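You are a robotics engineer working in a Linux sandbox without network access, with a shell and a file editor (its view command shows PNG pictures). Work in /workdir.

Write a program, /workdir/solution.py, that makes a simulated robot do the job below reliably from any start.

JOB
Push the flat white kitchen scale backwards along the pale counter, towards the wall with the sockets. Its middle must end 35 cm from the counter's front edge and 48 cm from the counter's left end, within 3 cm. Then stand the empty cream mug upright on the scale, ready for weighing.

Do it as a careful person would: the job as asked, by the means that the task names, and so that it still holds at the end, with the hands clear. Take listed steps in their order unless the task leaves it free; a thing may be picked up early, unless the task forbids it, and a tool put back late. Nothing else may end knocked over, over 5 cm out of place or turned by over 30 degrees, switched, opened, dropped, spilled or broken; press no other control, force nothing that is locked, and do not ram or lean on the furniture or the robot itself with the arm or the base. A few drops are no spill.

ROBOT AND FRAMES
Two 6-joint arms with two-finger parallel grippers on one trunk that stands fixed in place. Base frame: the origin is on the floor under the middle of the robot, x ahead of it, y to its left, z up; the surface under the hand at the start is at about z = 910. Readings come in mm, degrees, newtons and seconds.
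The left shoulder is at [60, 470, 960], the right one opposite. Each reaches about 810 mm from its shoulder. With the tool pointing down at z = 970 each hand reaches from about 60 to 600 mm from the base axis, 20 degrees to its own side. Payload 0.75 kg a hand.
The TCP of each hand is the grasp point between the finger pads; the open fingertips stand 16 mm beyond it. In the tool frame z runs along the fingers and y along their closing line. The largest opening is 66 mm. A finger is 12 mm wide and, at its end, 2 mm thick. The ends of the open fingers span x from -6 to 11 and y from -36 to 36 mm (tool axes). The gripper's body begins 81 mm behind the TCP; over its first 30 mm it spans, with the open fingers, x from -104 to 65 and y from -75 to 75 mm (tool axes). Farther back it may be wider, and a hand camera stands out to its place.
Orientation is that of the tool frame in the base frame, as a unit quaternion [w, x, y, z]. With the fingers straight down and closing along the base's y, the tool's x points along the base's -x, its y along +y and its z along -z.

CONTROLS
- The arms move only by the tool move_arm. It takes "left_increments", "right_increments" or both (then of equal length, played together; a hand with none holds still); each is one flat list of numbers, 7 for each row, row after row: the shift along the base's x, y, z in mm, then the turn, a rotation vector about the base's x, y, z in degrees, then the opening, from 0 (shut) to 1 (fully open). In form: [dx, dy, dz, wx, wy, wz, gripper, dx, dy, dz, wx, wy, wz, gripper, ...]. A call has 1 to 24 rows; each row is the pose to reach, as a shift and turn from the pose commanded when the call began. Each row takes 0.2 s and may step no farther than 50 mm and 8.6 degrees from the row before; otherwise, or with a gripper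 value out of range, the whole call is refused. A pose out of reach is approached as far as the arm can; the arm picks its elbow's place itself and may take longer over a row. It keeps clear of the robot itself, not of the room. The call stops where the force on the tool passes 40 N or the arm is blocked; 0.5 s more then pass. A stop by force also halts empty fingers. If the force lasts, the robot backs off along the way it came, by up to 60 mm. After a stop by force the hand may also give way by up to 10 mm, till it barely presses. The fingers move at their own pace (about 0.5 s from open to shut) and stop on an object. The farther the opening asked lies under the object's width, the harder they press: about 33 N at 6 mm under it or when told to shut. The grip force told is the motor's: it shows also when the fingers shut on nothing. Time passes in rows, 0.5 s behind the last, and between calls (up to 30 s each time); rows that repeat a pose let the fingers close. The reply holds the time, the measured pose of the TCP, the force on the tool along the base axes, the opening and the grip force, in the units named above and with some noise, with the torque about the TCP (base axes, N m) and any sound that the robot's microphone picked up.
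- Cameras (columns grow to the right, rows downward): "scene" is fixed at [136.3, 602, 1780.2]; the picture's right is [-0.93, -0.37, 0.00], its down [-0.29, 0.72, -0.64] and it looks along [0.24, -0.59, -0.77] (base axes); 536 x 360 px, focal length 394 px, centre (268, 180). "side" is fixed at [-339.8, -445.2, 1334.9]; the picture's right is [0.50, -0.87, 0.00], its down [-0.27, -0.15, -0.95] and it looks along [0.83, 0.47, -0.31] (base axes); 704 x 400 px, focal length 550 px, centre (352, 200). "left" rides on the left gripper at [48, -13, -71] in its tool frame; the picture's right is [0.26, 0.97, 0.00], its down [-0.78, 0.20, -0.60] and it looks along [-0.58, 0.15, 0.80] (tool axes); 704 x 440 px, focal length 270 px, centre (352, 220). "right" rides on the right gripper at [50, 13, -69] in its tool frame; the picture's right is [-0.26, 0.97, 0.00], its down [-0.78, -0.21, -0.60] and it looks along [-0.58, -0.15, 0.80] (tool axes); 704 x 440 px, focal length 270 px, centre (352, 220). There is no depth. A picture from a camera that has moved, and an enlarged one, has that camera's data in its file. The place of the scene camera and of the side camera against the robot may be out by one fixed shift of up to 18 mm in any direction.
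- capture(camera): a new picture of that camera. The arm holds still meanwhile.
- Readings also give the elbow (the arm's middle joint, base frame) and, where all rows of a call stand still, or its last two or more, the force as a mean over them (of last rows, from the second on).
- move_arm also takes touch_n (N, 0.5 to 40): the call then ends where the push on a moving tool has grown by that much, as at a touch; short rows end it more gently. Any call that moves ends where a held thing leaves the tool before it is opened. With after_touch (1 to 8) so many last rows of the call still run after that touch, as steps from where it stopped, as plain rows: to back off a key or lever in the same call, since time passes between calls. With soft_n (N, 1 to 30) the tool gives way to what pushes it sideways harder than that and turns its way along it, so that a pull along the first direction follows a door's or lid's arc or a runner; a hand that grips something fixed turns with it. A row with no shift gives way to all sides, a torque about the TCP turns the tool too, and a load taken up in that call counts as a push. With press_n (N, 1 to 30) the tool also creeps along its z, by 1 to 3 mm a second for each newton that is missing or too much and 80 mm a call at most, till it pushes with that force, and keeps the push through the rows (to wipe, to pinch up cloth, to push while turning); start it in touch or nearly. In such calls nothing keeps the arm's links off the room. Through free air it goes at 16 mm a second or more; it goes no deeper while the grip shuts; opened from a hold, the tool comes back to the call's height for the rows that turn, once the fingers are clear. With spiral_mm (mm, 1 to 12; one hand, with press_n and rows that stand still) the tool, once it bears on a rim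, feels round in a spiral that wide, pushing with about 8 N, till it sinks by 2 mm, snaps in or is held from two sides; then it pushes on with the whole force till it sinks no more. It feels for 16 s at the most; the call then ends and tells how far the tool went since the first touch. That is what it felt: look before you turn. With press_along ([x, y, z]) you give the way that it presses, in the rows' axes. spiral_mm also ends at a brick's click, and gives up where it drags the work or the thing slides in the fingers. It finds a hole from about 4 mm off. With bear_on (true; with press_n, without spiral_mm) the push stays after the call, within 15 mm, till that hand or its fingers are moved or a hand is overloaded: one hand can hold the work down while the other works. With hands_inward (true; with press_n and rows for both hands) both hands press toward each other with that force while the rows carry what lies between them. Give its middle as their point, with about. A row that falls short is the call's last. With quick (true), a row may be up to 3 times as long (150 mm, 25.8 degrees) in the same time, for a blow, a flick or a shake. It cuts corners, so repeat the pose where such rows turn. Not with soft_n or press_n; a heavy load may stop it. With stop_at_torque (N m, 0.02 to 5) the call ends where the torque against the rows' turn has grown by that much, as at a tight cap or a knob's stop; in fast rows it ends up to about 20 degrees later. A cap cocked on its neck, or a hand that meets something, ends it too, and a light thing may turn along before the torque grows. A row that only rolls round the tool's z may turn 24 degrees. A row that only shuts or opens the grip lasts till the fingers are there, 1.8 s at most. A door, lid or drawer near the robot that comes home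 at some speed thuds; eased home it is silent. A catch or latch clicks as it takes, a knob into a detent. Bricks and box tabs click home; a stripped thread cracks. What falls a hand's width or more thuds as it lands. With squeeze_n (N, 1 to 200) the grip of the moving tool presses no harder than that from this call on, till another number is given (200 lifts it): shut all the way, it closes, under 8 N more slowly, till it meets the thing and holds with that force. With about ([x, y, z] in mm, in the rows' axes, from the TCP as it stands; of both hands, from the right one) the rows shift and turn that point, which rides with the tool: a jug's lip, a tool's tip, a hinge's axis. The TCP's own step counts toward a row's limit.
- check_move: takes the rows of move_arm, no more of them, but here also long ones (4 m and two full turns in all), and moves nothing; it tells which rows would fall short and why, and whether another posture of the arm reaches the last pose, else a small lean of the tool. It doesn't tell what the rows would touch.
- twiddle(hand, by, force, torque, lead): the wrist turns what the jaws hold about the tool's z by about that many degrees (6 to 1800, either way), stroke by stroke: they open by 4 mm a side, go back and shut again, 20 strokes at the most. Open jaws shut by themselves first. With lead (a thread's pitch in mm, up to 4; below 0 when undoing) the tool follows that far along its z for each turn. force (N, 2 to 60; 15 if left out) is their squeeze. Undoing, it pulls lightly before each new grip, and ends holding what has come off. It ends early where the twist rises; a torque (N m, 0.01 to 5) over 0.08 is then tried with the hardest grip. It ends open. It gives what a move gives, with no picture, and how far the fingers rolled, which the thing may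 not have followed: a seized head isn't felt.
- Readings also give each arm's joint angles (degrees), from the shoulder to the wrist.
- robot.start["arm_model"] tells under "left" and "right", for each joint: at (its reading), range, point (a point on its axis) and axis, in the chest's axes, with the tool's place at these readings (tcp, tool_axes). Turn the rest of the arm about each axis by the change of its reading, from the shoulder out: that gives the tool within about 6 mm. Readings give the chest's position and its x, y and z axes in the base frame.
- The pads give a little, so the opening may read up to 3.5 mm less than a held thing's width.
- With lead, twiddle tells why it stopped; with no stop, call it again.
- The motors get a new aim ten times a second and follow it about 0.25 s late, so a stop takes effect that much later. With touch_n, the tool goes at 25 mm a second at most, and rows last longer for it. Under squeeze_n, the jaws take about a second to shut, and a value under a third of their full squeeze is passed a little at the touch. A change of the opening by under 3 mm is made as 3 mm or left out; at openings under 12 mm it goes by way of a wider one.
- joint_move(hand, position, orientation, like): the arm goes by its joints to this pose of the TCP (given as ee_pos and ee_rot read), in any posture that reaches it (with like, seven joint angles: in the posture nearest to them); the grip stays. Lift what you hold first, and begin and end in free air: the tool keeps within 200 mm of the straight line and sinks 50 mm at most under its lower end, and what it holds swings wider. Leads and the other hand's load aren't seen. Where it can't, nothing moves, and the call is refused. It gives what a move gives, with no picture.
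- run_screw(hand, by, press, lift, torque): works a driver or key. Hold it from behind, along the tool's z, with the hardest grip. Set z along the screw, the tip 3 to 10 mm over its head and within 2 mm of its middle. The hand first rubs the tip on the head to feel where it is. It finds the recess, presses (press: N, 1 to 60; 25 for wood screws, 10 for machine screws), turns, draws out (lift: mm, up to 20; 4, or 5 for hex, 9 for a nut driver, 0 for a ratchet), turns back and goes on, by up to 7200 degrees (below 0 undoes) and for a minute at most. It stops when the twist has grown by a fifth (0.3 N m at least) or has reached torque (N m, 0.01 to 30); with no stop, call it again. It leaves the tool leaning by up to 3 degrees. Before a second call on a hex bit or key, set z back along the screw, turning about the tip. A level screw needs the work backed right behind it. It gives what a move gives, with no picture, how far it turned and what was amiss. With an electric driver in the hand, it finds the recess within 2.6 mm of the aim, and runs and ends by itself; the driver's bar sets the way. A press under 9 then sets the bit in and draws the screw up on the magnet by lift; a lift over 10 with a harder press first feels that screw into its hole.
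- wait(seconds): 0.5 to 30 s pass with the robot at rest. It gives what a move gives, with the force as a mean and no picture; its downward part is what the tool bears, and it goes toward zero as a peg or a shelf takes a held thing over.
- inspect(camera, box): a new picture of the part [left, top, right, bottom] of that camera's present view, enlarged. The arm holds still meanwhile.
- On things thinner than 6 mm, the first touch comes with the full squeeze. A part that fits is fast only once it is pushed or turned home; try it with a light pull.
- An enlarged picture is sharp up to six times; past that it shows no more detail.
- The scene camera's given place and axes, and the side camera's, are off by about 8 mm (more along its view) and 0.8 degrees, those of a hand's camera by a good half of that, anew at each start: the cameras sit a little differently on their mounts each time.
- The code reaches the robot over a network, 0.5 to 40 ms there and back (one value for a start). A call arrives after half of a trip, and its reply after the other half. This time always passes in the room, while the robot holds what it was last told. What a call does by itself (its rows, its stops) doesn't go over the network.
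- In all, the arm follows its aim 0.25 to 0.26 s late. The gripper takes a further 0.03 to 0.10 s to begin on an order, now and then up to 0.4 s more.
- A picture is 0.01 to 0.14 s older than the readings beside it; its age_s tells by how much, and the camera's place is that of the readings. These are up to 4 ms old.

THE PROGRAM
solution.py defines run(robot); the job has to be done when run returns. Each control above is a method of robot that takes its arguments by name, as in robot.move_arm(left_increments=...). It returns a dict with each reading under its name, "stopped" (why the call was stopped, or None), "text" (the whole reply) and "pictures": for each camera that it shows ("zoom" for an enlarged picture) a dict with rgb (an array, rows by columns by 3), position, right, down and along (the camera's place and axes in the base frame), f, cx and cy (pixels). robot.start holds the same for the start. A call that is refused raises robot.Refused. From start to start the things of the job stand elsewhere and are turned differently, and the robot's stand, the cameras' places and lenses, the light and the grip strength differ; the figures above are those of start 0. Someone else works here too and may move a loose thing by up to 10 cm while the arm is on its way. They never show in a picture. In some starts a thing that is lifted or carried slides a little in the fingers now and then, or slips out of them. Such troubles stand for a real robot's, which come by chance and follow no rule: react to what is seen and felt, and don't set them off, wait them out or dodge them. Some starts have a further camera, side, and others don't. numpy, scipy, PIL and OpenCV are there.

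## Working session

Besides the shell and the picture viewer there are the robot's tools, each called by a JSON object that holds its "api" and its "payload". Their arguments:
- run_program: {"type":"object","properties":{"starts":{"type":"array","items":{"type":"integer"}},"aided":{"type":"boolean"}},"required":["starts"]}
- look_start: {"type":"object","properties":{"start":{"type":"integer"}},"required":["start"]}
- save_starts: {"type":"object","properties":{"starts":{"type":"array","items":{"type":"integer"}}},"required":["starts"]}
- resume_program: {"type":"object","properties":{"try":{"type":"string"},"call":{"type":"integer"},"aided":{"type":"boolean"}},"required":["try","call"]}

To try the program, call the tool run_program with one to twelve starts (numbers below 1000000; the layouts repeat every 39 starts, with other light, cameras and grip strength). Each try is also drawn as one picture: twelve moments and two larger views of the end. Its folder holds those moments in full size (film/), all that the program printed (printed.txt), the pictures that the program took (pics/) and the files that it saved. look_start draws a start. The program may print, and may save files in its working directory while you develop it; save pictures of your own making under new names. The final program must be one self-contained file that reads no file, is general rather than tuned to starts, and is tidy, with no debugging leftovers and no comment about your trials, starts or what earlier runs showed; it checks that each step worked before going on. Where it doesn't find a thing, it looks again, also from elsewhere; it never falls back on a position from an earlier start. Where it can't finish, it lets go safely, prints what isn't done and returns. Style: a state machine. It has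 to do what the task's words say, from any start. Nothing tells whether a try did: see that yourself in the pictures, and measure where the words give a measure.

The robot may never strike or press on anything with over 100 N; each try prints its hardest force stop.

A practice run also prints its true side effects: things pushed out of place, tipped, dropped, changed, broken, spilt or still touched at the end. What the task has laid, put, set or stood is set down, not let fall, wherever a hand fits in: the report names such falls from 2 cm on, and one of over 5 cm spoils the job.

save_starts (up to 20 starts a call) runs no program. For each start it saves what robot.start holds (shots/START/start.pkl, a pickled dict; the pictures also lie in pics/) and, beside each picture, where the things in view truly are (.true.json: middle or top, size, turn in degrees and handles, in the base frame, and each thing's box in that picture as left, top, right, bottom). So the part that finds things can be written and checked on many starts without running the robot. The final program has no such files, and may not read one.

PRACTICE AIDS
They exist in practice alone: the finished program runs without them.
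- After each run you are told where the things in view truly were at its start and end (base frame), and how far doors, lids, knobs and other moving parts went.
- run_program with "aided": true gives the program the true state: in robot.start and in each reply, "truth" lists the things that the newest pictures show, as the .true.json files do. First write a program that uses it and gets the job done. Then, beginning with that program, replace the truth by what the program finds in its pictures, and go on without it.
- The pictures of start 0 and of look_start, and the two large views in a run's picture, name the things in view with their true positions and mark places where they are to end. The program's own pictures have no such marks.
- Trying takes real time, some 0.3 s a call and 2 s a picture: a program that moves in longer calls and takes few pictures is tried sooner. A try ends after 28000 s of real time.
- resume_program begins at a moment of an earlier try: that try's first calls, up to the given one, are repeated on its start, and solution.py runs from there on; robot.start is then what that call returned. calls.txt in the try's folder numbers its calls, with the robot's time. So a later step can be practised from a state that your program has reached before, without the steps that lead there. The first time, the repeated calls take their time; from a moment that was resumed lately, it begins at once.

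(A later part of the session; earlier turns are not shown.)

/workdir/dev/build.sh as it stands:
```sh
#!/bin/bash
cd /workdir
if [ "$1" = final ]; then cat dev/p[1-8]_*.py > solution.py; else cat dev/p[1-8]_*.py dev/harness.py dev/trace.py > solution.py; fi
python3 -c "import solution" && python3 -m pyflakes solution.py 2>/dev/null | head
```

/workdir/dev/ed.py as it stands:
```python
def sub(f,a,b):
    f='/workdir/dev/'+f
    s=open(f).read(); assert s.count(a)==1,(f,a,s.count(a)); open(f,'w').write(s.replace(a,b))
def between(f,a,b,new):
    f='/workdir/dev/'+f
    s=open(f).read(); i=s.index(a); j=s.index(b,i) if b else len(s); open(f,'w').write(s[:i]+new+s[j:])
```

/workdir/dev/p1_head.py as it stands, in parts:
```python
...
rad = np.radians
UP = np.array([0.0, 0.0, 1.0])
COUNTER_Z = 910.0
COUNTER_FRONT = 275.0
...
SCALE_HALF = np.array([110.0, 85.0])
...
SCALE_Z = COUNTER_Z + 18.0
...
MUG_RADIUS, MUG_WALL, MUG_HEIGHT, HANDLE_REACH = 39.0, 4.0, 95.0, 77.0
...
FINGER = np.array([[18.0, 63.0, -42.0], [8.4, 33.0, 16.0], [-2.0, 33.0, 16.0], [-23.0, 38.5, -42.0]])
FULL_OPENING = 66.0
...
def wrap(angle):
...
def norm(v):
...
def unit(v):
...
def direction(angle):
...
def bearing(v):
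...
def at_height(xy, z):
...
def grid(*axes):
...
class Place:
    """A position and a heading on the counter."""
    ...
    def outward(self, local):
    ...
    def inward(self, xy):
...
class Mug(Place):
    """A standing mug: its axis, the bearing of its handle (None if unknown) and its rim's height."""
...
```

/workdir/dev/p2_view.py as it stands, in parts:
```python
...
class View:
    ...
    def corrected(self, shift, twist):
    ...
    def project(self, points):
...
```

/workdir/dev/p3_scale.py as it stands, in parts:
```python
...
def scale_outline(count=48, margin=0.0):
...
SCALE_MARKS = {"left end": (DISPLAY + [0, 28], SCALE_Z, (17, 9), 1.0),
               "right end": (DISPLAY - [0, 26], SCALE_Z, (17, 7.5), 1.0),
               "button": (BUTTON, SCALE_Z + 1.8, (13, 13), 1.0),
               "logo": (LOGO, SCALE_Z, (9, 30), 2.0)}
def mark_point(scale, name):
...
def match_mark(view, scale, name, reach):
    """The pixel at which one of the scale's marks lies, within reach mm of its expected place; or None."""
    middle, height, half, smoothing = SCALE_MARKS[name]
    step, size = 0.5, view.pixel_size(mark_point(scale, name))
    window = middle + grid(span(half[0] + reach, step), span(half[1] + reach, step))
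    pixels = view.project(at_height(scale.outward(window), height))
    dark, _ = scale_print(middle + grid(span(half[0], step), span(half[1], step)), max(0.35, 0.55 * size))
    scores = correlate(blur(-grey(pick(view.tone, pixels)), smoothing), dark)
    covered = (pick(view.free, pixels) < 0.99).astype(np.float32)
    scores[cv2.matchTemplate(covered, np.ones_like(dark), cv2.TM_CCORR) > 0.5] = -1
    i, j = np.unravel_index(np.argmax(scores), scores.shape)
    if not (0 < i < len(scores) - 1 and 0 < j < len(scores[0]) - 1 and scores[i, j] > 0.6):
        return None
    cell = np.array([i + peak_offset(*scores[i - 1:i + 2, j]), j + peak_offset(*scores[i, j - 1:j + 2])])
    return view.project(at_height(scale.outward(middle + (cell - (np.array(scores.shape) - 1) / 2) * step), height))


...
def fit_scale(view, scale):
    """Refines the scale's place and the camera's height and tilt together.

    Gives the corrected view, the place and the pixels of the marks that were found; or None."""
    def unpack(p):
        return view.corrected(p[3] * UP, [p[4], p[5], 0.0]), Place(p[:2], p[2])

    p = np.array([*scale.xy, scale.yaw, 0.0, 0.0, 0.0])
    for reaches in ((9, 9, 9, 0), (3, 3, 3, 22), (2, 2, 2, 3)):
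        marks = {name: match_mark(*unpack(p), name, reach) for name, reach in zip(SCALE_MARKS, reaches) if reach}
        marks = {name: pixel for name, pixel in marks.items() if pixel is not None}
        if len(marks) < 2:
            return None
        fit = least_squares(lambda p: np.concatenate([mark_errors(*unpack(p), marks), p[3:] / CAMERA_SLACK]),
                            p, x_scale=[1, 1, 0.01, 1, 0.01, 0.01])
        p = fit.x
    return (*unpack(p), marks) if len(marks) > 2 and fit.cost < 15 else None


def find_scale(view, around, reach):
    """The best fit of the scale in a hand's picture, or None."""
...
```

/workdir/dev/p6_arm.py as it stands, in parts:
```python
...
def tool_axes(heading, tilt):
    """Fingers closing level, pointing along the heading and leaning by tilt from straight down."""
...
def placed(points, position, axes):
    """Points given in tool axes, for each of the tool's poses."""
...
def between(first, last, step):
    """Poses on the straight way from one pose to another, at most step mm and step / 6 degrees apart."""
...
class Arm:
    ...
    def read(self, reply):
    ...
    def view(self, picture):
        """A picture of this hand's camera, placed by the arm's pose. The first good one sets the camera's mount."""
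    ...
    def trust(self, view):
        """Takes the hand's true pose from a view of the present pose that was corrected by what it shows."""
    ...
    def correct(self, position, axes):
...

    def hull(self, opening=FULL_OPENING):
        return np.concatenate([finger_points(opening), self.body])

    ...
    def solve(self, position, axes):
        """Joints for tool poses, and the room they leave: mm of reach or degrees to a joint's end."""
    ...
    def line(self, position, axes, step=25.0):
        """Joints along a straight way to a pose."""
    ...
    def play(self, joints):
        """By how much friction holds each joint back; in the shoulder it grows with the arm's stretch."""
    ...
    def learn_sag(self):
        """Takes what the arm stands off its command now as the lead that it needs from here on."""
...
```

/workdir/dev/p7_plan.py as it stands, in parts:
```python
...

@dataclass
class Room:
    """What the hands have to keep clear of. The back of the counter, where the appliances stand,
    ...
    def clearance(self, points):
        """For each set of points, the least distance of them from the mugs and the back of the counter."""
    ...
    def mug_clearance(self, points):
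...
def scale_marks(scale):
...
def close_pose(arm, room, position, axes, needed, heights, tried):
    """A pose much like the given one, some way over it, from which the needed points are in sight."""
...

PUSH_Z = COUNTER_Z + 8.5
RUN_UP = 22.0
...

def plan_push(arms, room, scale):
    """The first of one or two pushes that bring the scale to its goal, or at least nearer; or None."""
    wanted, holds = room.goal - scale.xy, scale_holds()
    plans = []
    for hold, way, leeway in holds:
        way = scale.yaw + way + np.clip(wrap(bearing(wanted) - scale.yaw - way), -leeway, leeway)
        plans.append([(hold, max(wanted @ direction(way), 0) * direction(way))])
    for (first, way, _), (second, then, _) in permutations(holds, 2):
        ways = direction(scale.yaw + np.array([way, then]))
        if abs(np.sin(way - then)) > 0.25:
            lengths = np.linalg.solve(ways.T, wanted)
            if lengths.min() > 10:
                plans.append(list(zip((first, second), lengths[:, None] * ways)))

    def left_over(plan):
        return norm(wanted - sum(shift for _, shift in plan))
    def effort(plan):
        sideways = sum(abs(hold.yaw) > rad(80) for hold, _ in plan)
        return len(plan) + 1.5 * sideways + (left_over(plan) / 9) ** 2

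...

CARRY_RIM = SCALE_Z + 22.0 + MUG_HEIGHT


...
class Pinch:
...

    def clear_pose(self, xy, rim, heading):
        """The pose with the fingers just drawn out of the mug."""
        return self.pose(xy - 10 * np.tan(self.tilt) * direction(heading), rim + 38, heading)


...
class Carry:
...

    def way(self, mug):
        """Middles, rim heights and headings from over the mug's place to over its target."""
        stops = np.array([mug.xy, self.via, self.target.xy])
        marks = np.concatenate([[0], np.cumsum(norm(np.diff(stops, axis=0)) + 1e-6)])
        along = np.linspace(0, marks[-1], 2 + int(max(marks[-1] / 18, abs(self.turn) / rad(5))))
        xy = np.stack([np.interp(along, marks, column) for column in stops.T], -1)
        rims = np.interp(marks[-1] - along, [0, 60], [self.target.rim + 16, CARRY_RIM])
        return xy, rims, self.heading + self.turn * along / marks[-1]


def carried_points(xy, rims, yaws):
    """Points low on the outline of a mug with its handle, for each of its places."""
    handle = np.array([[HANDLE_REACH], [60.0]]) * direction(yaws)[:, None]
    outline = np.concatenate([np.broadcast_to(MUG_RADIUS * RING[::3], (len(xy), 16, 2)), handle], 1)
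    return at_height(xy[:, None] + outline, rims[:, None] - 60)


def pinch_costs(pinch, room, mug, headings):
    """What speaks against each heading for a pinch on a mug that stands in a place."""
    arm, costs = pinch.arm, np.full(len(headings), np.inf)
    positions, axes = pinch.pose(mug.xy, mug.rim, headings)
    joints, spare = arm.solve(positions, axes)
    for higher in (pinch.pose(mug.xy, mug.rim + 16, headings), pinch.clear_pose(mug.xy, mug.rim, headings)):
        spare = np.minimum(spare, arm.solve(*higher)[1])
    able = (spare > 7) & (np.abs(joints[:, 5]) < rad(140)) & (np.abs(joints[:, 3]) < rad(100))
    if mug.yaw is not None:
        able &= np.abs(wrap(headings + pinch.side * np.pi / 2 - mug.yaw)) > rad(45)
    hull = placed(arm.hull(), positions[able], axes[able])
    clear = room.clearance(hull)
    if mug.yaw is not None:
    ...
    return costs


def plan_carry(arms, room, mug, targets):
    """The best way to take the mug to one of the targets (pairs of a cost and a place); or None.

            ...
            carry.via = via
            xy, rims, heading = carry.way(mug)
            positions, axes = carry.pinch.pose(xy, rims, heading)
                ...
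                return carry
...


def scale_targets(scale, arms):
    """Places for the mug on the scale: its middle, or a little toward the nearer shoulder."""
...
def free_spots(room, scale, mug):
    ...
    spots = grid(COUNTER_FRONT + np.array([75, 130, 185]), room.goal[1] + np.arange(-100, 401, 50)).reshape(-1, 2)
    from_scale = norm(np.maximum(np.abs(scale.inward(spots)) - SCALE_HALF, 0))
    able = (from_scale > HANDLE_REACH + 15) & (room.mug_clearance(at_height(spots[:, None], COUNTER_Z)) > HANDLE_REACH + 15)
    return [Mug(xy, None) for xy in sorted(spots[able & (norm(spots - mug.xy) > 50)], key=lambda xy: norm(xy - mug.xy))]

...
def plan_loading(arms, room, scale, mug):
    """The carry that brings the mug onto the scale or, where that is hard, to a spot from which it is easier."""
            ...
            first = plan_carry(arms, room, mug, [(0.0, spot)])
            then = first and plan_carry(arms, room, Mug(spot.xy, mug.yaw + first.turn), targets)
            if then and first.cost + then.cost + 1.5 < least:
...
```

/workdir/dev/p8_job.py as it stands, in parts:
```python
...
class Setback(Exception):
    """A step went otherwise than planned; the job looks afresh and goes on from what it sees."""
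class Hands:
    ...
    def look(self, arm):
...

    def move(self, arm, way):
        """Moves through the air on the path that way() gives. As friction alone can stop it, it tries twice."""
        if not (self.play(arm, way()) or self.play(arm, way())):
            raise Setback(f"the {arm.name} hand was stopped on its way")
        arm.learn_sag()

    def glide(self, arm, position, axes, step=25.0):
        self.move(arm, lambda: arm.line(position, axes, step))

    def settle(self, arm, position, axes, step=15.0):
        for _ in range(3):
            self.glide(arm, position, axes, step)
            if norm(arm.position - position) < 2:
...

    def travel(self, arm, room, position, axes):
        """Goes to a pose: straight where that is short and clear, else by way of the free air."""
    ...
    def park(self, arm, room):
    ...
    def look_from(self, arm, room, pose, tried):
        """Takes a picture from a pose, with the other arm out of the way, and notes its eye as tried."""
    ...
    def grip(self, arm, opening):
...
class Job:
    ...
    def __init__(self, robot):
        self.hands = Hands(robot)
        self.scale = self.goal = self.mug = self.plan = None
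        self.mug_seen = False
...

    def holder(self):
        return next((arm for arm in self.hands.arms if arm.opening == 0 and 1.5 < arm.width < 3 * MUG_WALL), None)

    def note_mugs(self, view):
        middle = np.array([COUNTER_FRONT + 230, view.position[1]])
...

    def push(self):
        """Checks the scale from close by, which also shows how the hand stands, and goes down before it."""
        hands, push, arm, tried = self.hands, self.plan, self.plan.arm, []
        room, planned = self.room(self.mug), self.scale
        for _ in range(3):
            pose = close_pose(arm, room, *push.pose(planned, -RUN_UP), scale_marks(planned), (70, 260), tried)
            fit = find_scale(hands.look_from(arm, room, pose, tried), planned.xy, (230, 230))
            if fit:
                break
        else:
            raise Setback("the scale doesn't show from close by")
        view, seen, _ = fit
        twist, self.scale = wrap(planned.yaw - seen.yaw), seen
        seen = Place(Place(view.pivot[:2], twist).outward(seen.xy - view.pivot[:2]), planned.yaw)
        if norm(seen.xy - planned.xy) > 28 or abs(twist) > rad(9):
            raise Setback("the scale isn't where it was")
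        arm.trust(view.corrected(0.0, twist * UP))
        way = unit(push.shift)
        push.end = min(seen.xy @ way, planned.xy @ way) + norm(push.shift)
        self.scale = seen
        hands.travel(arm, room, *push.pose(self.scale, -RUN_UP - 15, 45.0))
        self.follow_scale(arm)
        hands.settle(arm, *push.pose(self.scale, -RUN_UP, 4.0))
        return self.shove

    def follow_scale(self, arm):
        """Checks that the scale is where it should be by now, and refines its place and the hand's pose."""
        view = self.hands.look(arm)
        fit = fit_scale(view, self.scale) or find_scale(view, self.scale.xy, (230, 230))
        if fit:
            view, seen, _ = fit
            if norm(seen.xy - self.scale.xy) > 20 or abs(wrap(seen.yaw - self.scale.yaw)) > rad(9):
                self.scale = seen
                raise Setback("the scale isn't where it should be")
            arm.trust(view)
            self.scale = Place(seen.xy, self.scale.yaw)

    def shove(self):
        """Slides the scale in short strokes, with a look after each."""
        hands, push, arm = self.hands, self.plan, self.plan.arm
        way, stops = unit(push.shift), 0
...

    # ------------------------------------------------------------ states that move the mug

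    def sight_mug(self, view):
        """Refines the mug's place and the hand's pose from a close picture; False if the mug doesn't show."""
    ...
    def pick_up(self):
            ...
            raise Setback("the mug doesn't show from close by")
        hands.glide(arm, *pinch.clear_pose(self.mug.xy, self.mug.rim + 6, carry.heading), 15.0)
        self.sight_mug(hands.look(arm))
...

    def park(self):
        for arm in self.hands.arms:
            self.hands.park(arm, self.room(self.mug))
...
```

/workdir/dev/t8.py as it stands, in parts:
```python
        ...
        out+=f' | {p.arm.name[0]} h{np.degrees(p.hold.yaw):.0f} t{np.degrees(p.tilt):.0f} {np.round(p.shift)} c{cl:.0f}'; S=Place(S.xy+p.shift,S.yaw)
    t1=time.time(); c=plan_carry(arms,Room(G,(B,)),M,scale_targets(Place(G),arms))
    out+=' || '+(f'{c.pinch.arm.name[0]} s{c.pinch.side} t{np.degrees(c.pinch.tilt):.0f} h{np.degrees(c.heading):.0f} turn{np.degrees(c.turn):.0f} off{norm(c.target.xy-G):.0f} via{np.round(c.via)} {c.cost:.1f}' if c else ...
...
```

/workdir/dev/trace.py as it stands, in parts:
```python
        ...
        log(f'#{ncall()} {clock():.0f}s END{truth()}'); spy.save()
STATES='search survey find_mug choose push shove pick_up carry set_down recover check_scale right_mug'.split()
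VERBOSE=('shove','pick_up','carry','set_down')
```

View /workdir/v/a.png

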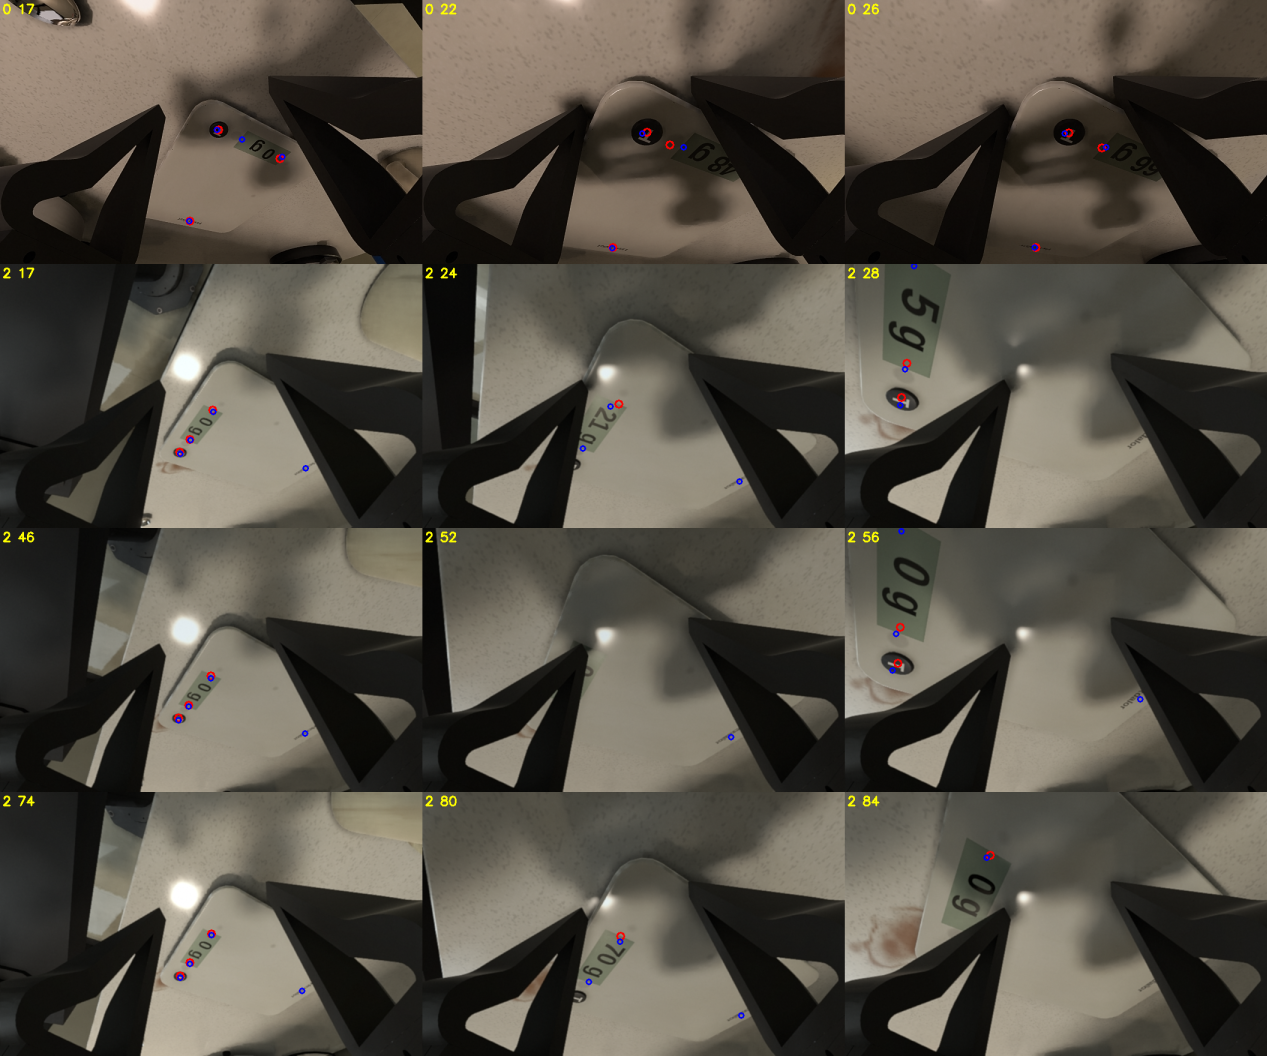

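```bash
cd /workdir; cat > /tmp/e2.py <<'E'
import sys; sys.path.insert(0,'dev')
from ed import *
f='p3_scale.py'
sub(f,'''"""The pixel at which one of the scale's marks lies, within reach mm of its expected place; or None."""''','''"""The point at which one of the scale's marks shows, within reach mm of its expected place; or None."""''')
sub(f,"    return view.project(at_height(scale.outward(middle + (cell - (np.array(scores.shape) - 1) / 2) * step), height))\n",'''    return at_height(scale.outward(middle + (cell - (np.array(scores.shape) - 1) / 2) * step), height)


def scale_drift(view, scale, reach):
    """How far the scale's button, or else its display, lies from where it should; None if neither shows there."""
    for names in (["button"], ["left end", "right end"]):
        points = {name: match_mark(view, scale, name, reach) for name in names}
        drifts = [point - mark_point(scale, name) for name, point in points.items() if point is not None]
        if drifts:
            return min(drifts, key=norm)[:2]
    return None
''')
sub(f,'''        marks = {name: match_mark(*unpack(p), name, reach) for name, reach in zip(SCALE_MARKS, reaches) if reach}
        marks = {name: pixel for name, pixel in marks.items() if pixel is not None}
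''','''        points = {name: match_mark(*unpack(p), name, reach) for name, reach in zip(SCALE_MARKS, reaches) if reach}
        marks = {name: unpack(p)[0].project(point) for name, point in points.items() if point is not None}
''')
f='p7_plan.py'
between(f,"PUSH_Z = ","def plan_push(",'''PUSH_Z = COUNTER_Z + 7.5
TIP_FRONT, TIP_BACK = FINGER[2] * [1, 0, 1], FINGER[1] * [1, 0, 1]

# The fingers' way down to the scale, and away from it: mm ahead of the first touch, mm over the pushing height.
RUN_UP = np.array([[-40.0, 42.0], [-26.0, 14.0], [-14.0, 2.0]])
RUN_OUT = np.array([[-10.0, 22.0], [-30.0, 48.0]])


def scale_holds():
    """Ways to set the open fingers against the scale so that it can't turn: against a side, or astride a corner.

    Each is the middle between the tips with their heading, and the way the scale then goes."""
    holds = [(Place(-SCALE_HALF * direction(way), way), way) for way in rad([0, 90, -90])]
    for side, heading in product((1, -1), rad(np.arange(30, 61, 6))):
        gap = FULL_OPENING * direction(heading)[::-1]
        holds.append((Place((gap / 2 - SCALE_HALF) * [1, side], side * heading), side * bearing(SCALE_HALF - gap)))
    return holds


@dataclass
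class Push:
    arm: Arm
    hold: Place
    tilt: float
    shift: np.ndarray
    end: float = None

    def pose(self, scale, along, height=0.0):
        """The tool's pose when it has gone so far from its first touch. It comes at a side squarely, at a corner aslant."""
        axes, along = tool_axes(scale.yaw + self.hold.yaw, self.tilt), np.asarray(along, float)[..., None]
        approach = direction(scale.yaw + rad(45) * round(self.hold.yaw / rad(45)))
        tips = scale.outward(self.hold.xy) + along * np.where(along < 0, approach, unit(self.shift))
        return at_height(tips - (axes @ TIP_FRONT)[:2], PUSH_Z + height - (axes @ (TIP_FRONT + TIP_BACK))[2] / 2), axes

    def touch_pose(self, scale):
        """The fingertips on the counter before the scale or, where that is too near the edge, on its bare top."""
        position, axes = self.pose(scale, -28.0)
        tips = placed(FINGER[1] * [[1, 1, 1], [1, -1, 1]], position, axes)
        if tips[:, 0].min() > COUNTER_FRONT + 25:
            return position + (COUNTER_Z - tips[0, 2]) * UP, axes
        return at_height(scale.outward([-30.0, 0.0]), SCALE_Z) - axes @ TIP_BACK, axes


def plan_leg(arms, room, scale, hold, shift):
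    """The cost of one straight push, and the push as it is best made; the cost is infinite if it can't be."""
    best = np.inf, None
    along = np.linspace(0, norm(shift), 2 + int(norm(shift) / 20))
    swept = room.mug_clearance(at_height(scale.outward(scale_outline(96)) + along[:, None, None] * unit(shift), SCALE_Z))
    if swept.min() < min(10, swept[0] - 1) or swept.min() <= 0:
        return best
    stations = np.concatenate([RUN_UP, grid(np.append(along[:-1:2], along[-1]), [0.0])[:, 0]])
    for arm, tilt in product(arms, rad(np.arange(0, 43, 6))):
        push = Push(arm, hold, tilt, shift)
        positions, axes = push.pose(scale, *stations.T)
        positions = np.concatenate([positions, [push.touch_pose(scale)[0]]])
        joints, spare = arm.solve(positions, axes)
        cost = (tilt / rad(22) - 0.55) ** 2 + max(50 - spare.min(), 0) / 30 + max(25 - swept.min(), 0) / 25
        if spare.min() > 12 and np.abs(joints[:, 5]).max() < rad(140) and cost < best[0]:
            clear = room.clearance(placed(arm.hull(), positions, axes)).min()
            cost += max(30 - clear, 0) / 10
            if clear > 10 and cost < best[0]:
                best = cost, push
    return best


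''')
sub(f,'''    for hold, way, leeway in holds:
        way = scale.yaw + way + np.clip(wrap(bearing(wanted) - scale.yaw - way), -leeway, leeway)''','''    for hold, way in holds:
        way = scale.yaw + way + np.clip(wrap(bearing(wanted) - scale.yaw - way), -rad(2.5), rad(2.5))''')
sub(f,"(first, way, _), (second, then, _) in","(first, way), (second, then) in")
sub(f,"CARRY_RIM = SCALE_Z + 22.0 + MUG_HEIGHT\n","CARRY_GAP = 17.0\n")
between(f,"    def clear_pose(","@dataclass\nclass Carry",'''    def clear_of(self, position, axes):
        """The pose with the fingers just drawn out of the mug, from that of the grip."""
        back = 10 * np.tan(self.tilt) * direction(bearing(axes[..., 1]) - np.pi / 2)
        return position + at_height(-back, 42.0), axes


''')
between(f,"    def way(self, mug):","def carried_points",'''    def way(self, mug, scale):
        """Middles, rim heights and headings from over the mug's place to over its target, low over what lies below."""
        stops = np.array([mug.xy, self.via, self.target.xy])
        marks = np.concatenate([[0], np.cumsum(norm(np.diff(stops, axis=0)) + 1e-6)])
        along = np.linspace(0, marks[-1], 2 + int(max(marks[-1] / 18, abs(self.turn) / rad(5))))
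        xy = np.stack([np.interp(along, marks, column) for column in stops.T], -1)
        below = np.interp(from_scale(scale, xy) - MUG_RADIUS, [20, 65], [SCALE_Z, COUNTER_Z])
        return xy, below + CARRY_GAP + MUG_HEIGHT, self.heading + self.turn * along / marks[-1]


def from_scale(scale, xy):
    return norm(np.maximum(np.abs(scale.inward(xy)) - SCALE_HALF, 0))


''')
sub(f,"for higher in (pinch.pose(mug.xy, mug.rim + 16, headings), pinch.clear_pose(mug.xy, mug.rim, headings)):","for higher in ((positions + CARRY_GAP * UP, axes), pinch.clear_of(positions, axes)):")
sub(f,"def plan_carry(arms, room, mug, targets):","def plan_carry(arms, room, scale, mug, targets):")
sub(f,"carry.way(mug)","carry.way(mug, scale)")
sub(f,"    from_scale = norm(np.maximum(np.abs(scale.inward(spots)) - SCALE_HALF, 0))\n    able = (from_scale > HANDLE_REACH + 15) & (room.mug_clearance(at_height(spots[:, None], COUNTER_Z)) > HANDLE_REACH + 15)\n","    able = np.minimum(from_scale(scale, spots), room.mug_clearance(at_height(spots[:, None], COUNTER_Z))) > HANDLE_REACH + 15\n")
s=open('dev/'+f).read().replace("plan_carry(arms, room, mug,","plan_carry(arms, room, scale, mug,").replace("plan_carry(arms, room, Mug(","plan_carry(arms, room, scale, Mug("); open('dev/'+f,'w').write(s)

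f='p8_job.py'
between(f,"    def move(self, arm, way):","    def glide(",'''    def move(self, arm, way):
        """Moves through the air on the path that way() gives. As friction alone can stop it, it tries again."""
        held = arm.holds()
        for _ in range(3):
            arrived = self.play(arm, way())
            if held and not arm.holds():
                raise Setback("the mug slipped out")
            if arrived:
                return arm.learn_sag()
        raise Setback(f"the {arm.name} hand was stopped on its way")

''')
sub(f,"    def travel(self,",'''    def feel_down(self, arm, position, axes):
        """Lowers the hand till something holds it back, as it should near this pose, and eases off there.

        The soft joints keep the touch light."""
        self.glide(arm, position + 12 * UP, axes, 8.0)
        for depth in range(-4, 30, 8):
            before, aim = arm.position[2], position - depth * UP
            arrived = self.play(arm, arm.line(aim, axes, 4.0))
            if arrived and depth > 0 and before - arm.position[2] < 2.5 and arm.position[2] - aim[2] > 7:
                arm.heading_for = arm.joints
                self.play(arm, [arm.joints])
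                return
        raise Setback(f"the {arm.name} hand felt nothing under it")

    def travel(self,''')
between(f,"    def holder(self):","    def note_mugs","")
sub('p6_arm.py',"    def hull(self",'''    def holds(self):
        return self.opening == 0 and 1.5 < self.width < 3 * MUG_WALL

    def hull(self''')
sub(f,"self.scale = self.goal = self.mug = self.plan = None","self.scale = self.goal = self.mug = self.plan = self.pinch = None")
between(f,"    def push(self):","    # ------------------------------------------------------------ states that move the mug",'''    def push(self):
        """Checks the scale from close by, which also shows how the hand stands, and feels for the hand's height."""
        hands, push, arm, tried = self.hands, self.plan, self.plan.arm, []
        room, planned = self.room(self.mug), self.scale
        for _ in range(3):
            pose = close_pose(arm, room, *push.pose(planned, RUN_UP[1, 0]), scale_marks(planned), (70, 260), tried)
            fit = find_scale(hands.look_from(arm, room, pose, tried), planned.xy, (230, 230))
            if fit:
                break
        else:
            raise Setback("the scale doesn't show from close by")
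        view, self.scale, _ = fit
        twist = wrap(planned.yaw - self.scale.yaw)
        seen = Place(Place(view.pivot[:2], twist).outward(self.scale.xy - view.pivot[:2]), planned.yaw)
        if norm(seen.xy - planned.xy) > 28 or abs(twist) > rad(9):
            raise Setback("the scale isn't where it was")
        arm.trust(view.corrected(0.0, twist * UP))
        way, self.scale = unit(push.shift), seen
        push.end = min(seen.xy @ way, planned.xy @ way) + norm(push.shift)
        position, axes = push.touch_pose(seen)
        hands.travel(arm, room, position + 48 * UP, axes)
        self.check_scale(arm)
        position, axes = push.touch_pose(self.scale)
        hands.feel_down(arm, position, axes)
        arm.correct(at_height(arm.position[:2], position[2]), arm.axes)
        hands.glide(arm, position + 32 * UP, axes)
        return self.shove

    def check_scale(self, arm):
        """Makes sure that the scale lies before the fingers, and refines its place."""
        drift = scale_drift(self.hands.look(arm), self.scale, 14)
        if drift is None:
            raise Setback("the scale isn't before the fingers")
        self.scale = Place(self.scale.xy + drift, self.scale.yaw)

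    def shove(self):
        """Slides the scale in short strokes, for as long as a look after each shows that it goes along."""
        hands, push, arm = self.hands, self.plan, self.plan.arm
        hands.glide(arm, *push.pose(self.scale, *RUN_UP[0]))
        self.check_scale(arm)
        start, way, stops = self.scale, unit(push.shift), 0
        for station in RUN_UP[1:]:
            hands.glide(arm, *push.pose(start, *station), 8.0)
        self.pushes += 1
        length = push.end - start.xy @ way
        for along in np.linspace(0, length, 2 + int(length / 30)):
            position, axes = push.pose(start, along, 1.5 * stops)
            arrived = hands.play(arm, arm.line(position, axes, 8.0))
            behind = position - arm.position
            self.scale = Place(start.xy + max(along - behind[:2] @ way, 0) * way, start.yaw)
            stops += not arrived
            if stops > 2 or scale_drift(hands.look(arm), self.scale, 12) is None:
                break
            if arrived and norm(behind) < 15:
                arm.learn_sag()
        for station in RUN_OUT:
            hands.glide(arm, *push.pose(self.scale, *station), 12.0)
        return self.survey

''')
between(f,"        hands.glide(arm, *pinch.clear_pose(self.mug.xy, self.mug.rim + 6","    def park(self):\n        for arm in self.hands",'''        hands.glide(arm, *pinch.clear_of(*pinch.pose(self.mug.xy, self.mug.rim, carry.heading)), 15.0)
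        self.sight_mug(hands.look(arm))
        self.pinch = pinch
        hands.settle(arm, *pinch.pose(self.mug.xy, self.mug.rim, carry.heading), 10.0)
        hands.grip(arm, 0.0)
        if not arm.holds():
            raise Setback("the fingers missed the mug's wall")
        return self.carry

    def carry(self):
        """Lifts the mug a little and takes it over its target."""
        hands, carry, pinch, arm = self.hands, self.plan, self.pinch, self.pinch.arm
        xy, rims, headings = carry.way(self.mug, self.scale)
        hands.settle(arm, *pinch.pose(xy[0], rims[0], headings[0]), 8.0)
        path = arm.solve(*pinch.pose(xy, rims, headings))[0]
        for part in np.array_split(np.arange(1, len(path)), 1 + len(path) // 4):
            hands.look(arm)
            hands.move(arm, lambda: path[part][np.argmin(norm(path[part] - arm.joints)):])
            self.mug = Mug(xy[part[-1]], self.mug.yaw, self.mug.rim)
        hands.look(arm)
        return self.set_down

    def set_down(self):
        """Lowers the mug till it stands, and lets it go."""
        carry = self.plan
        self.hands.feel_down(self.pinch.arm, *self.pinch.pose(carry.target.xy, carry.target.rim, carry.heading + carry.turn))
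        self.mug = replace(carry.target, yaw=self.mug.yaw + carry.turn)
        self.release()
        return self.survey

    def release(self):
        pinch, arm, self.pinch = self.pinch, self.pinch.arm, None
        self.hands.grip(arm, FULL_OPENING)
        self.hands.glide(arm, *pinch.clear_of(arm.position, arm.axes), 10.0)

    # ------------------------------------------------------------ states after a setback and at the end

    def recover(self):
        self.let_go()
        return self.survey if self.scale else self.search

    def let_go(self):
        if self.pinch:
            self.release()

''')
sub('trace.py',"VERBOSE=('shove',","VERBOSE=('push','shove',")
sub('trace.py'," check_scale right_mug"," right_mug")
sub('t8.py',"plan_carry(arms,Room(G,(B,)),M,scale_targets(Place(G),arms))","plan_loading(arms,Room(G,(B,)),Place(G),M)")
E
python3 /tmp/e2.py; dev/build.sh; python3 dev/t8.py | cut -c1-150
```

```text
0 [141.  73.] | r h36 t12 [142.  71.] c23 || r s1 t30 h6 turn36 off0 via[ 483. -112.] 2.4 0.0 0.5
1 [ 182. -104.] NONE || l s1 t6 h60 turn0 off297 via[410. 102.] 0.1 0.6 8.8
2 [209. -70.] | l h-48 t30 [104. -70.] c27 | r h0 t12 [105.   0.] c99 || l s1 t6 h72 turn0 off340 via[382. 104.] 0.0 0.8 8.8
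3 [227.  60.] | r h30 t12 [166.  60.] c50 | r h0 t12 [61.  0.] c55 || r s1 t36 h48 turn0 off0 via[464. -49.] 3.3 1.1 0.5
4 [163.  10.] | r h0 t12 [163.   7.] c94 || r s1 t39 h84 turn-36 off0 via[491.   6.] 4.8 0.0 0.4
5 [255.  35.] | r h30 t12 [97. 35.] c129 | r h0 t12 [158.   0.] c76 || r s1 t36 h72 turn-18 off0 via[475. -35.] 3.5 1.6 0.5
6 [174.  71.] | r h30 t6 [174.  71.] c31 || r s1 t36 h54 turn0 off0 via[478. -83.] 3.4 0.0 0.5
7 [200. 100.] | r h36 t12 [200. 100.] c23 || r s1 t36 h42 turn6 off0 via[478. -26.] 3.8 0.0 0.5
8 [255. -51.] | r h-30 t6 [141. -51.] c87 | r h0 t12 [114.   0.] c99 || l s-1 t12 h-60 turn0 off297 via[448.  96.] 0.6 1.0 8.4
9 [217.  52.] | r h30 t12 [144.  52.] c55 | r h0 t12 [73.  0.] c95 || r s1 t30 h96 turn-42 off0 via[ 415. -130.] 2.4 1.7 0.5
10 [233.  -6.] | r h0 t12 [233.  -6.] c98 || l s-1 t6 h-78 turn0 off297 via[429.  95.] 0.1 0.0 9.2
11 [158. -23.] | r h0 t18 [159.  -7.] c75 NONE || r s-1 t36 h72 turn-54 off0 via[482. -24.] 3.7 1.4 0.4
12 [262.  90.] | r h30 t6 [262.  90.] c31 || r s1 t30 h60 turn-6 off0 via[ 490. -110.] 2.4 0.0 0.5
13 [186. -63.] NONE || r s1 t42 h60 turn0 off0 via[450. -80.] 5.2 0.8 0.4
14 [259.  41.] | l h0 t12 [146.   0.] c59 | r h30 t36 [113.  41.] c27 || l s-1 t42 h-42 turn-6 off8 via[490. 139.] 5.9 2.3 0.3
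15 [203. 110.] | r h42 t0 [203. 110.] c25 || r s1 t30 h48 turn0 off0 via[499. -78.] 2.1 0.0 0.5
16 [206.  59.] | r h30 t12 [204.  64.] c34 || r s-1 t30 h54 turn-42 off0 via[ 516. -124.] 2.4 0.0 0.4
17 [66. 23.] | r h30 t36 [66. 23.] c27 || l s-1 t42 h-90 turn36 off8 via[460. 153.] 5.9 0.9 0.3
18 [255.  68.] | r h30 t12 [188.  68.] c51 | r h0 t12 [67.  0.] c67 || r s-1 t36 h6 turn6 off0 via[467. -53.] 3.4 1.4 0.5
19 [208. 133.] | r h60 t12 [135. 133.] c35 | r h0 t12 [73.  0.] c58 || r s1 t30 h72 turn-18 off0 via[483. -97.] 2.3 0.9 0.5
```

```bash
cd /workdir; sed -i 's|(left_over(plan) / 9) \*\* 2|(left_over(plan) / 6) ** 2|' dev/p7_plan.py; dev/build.sh
```

```text
(no output)
```

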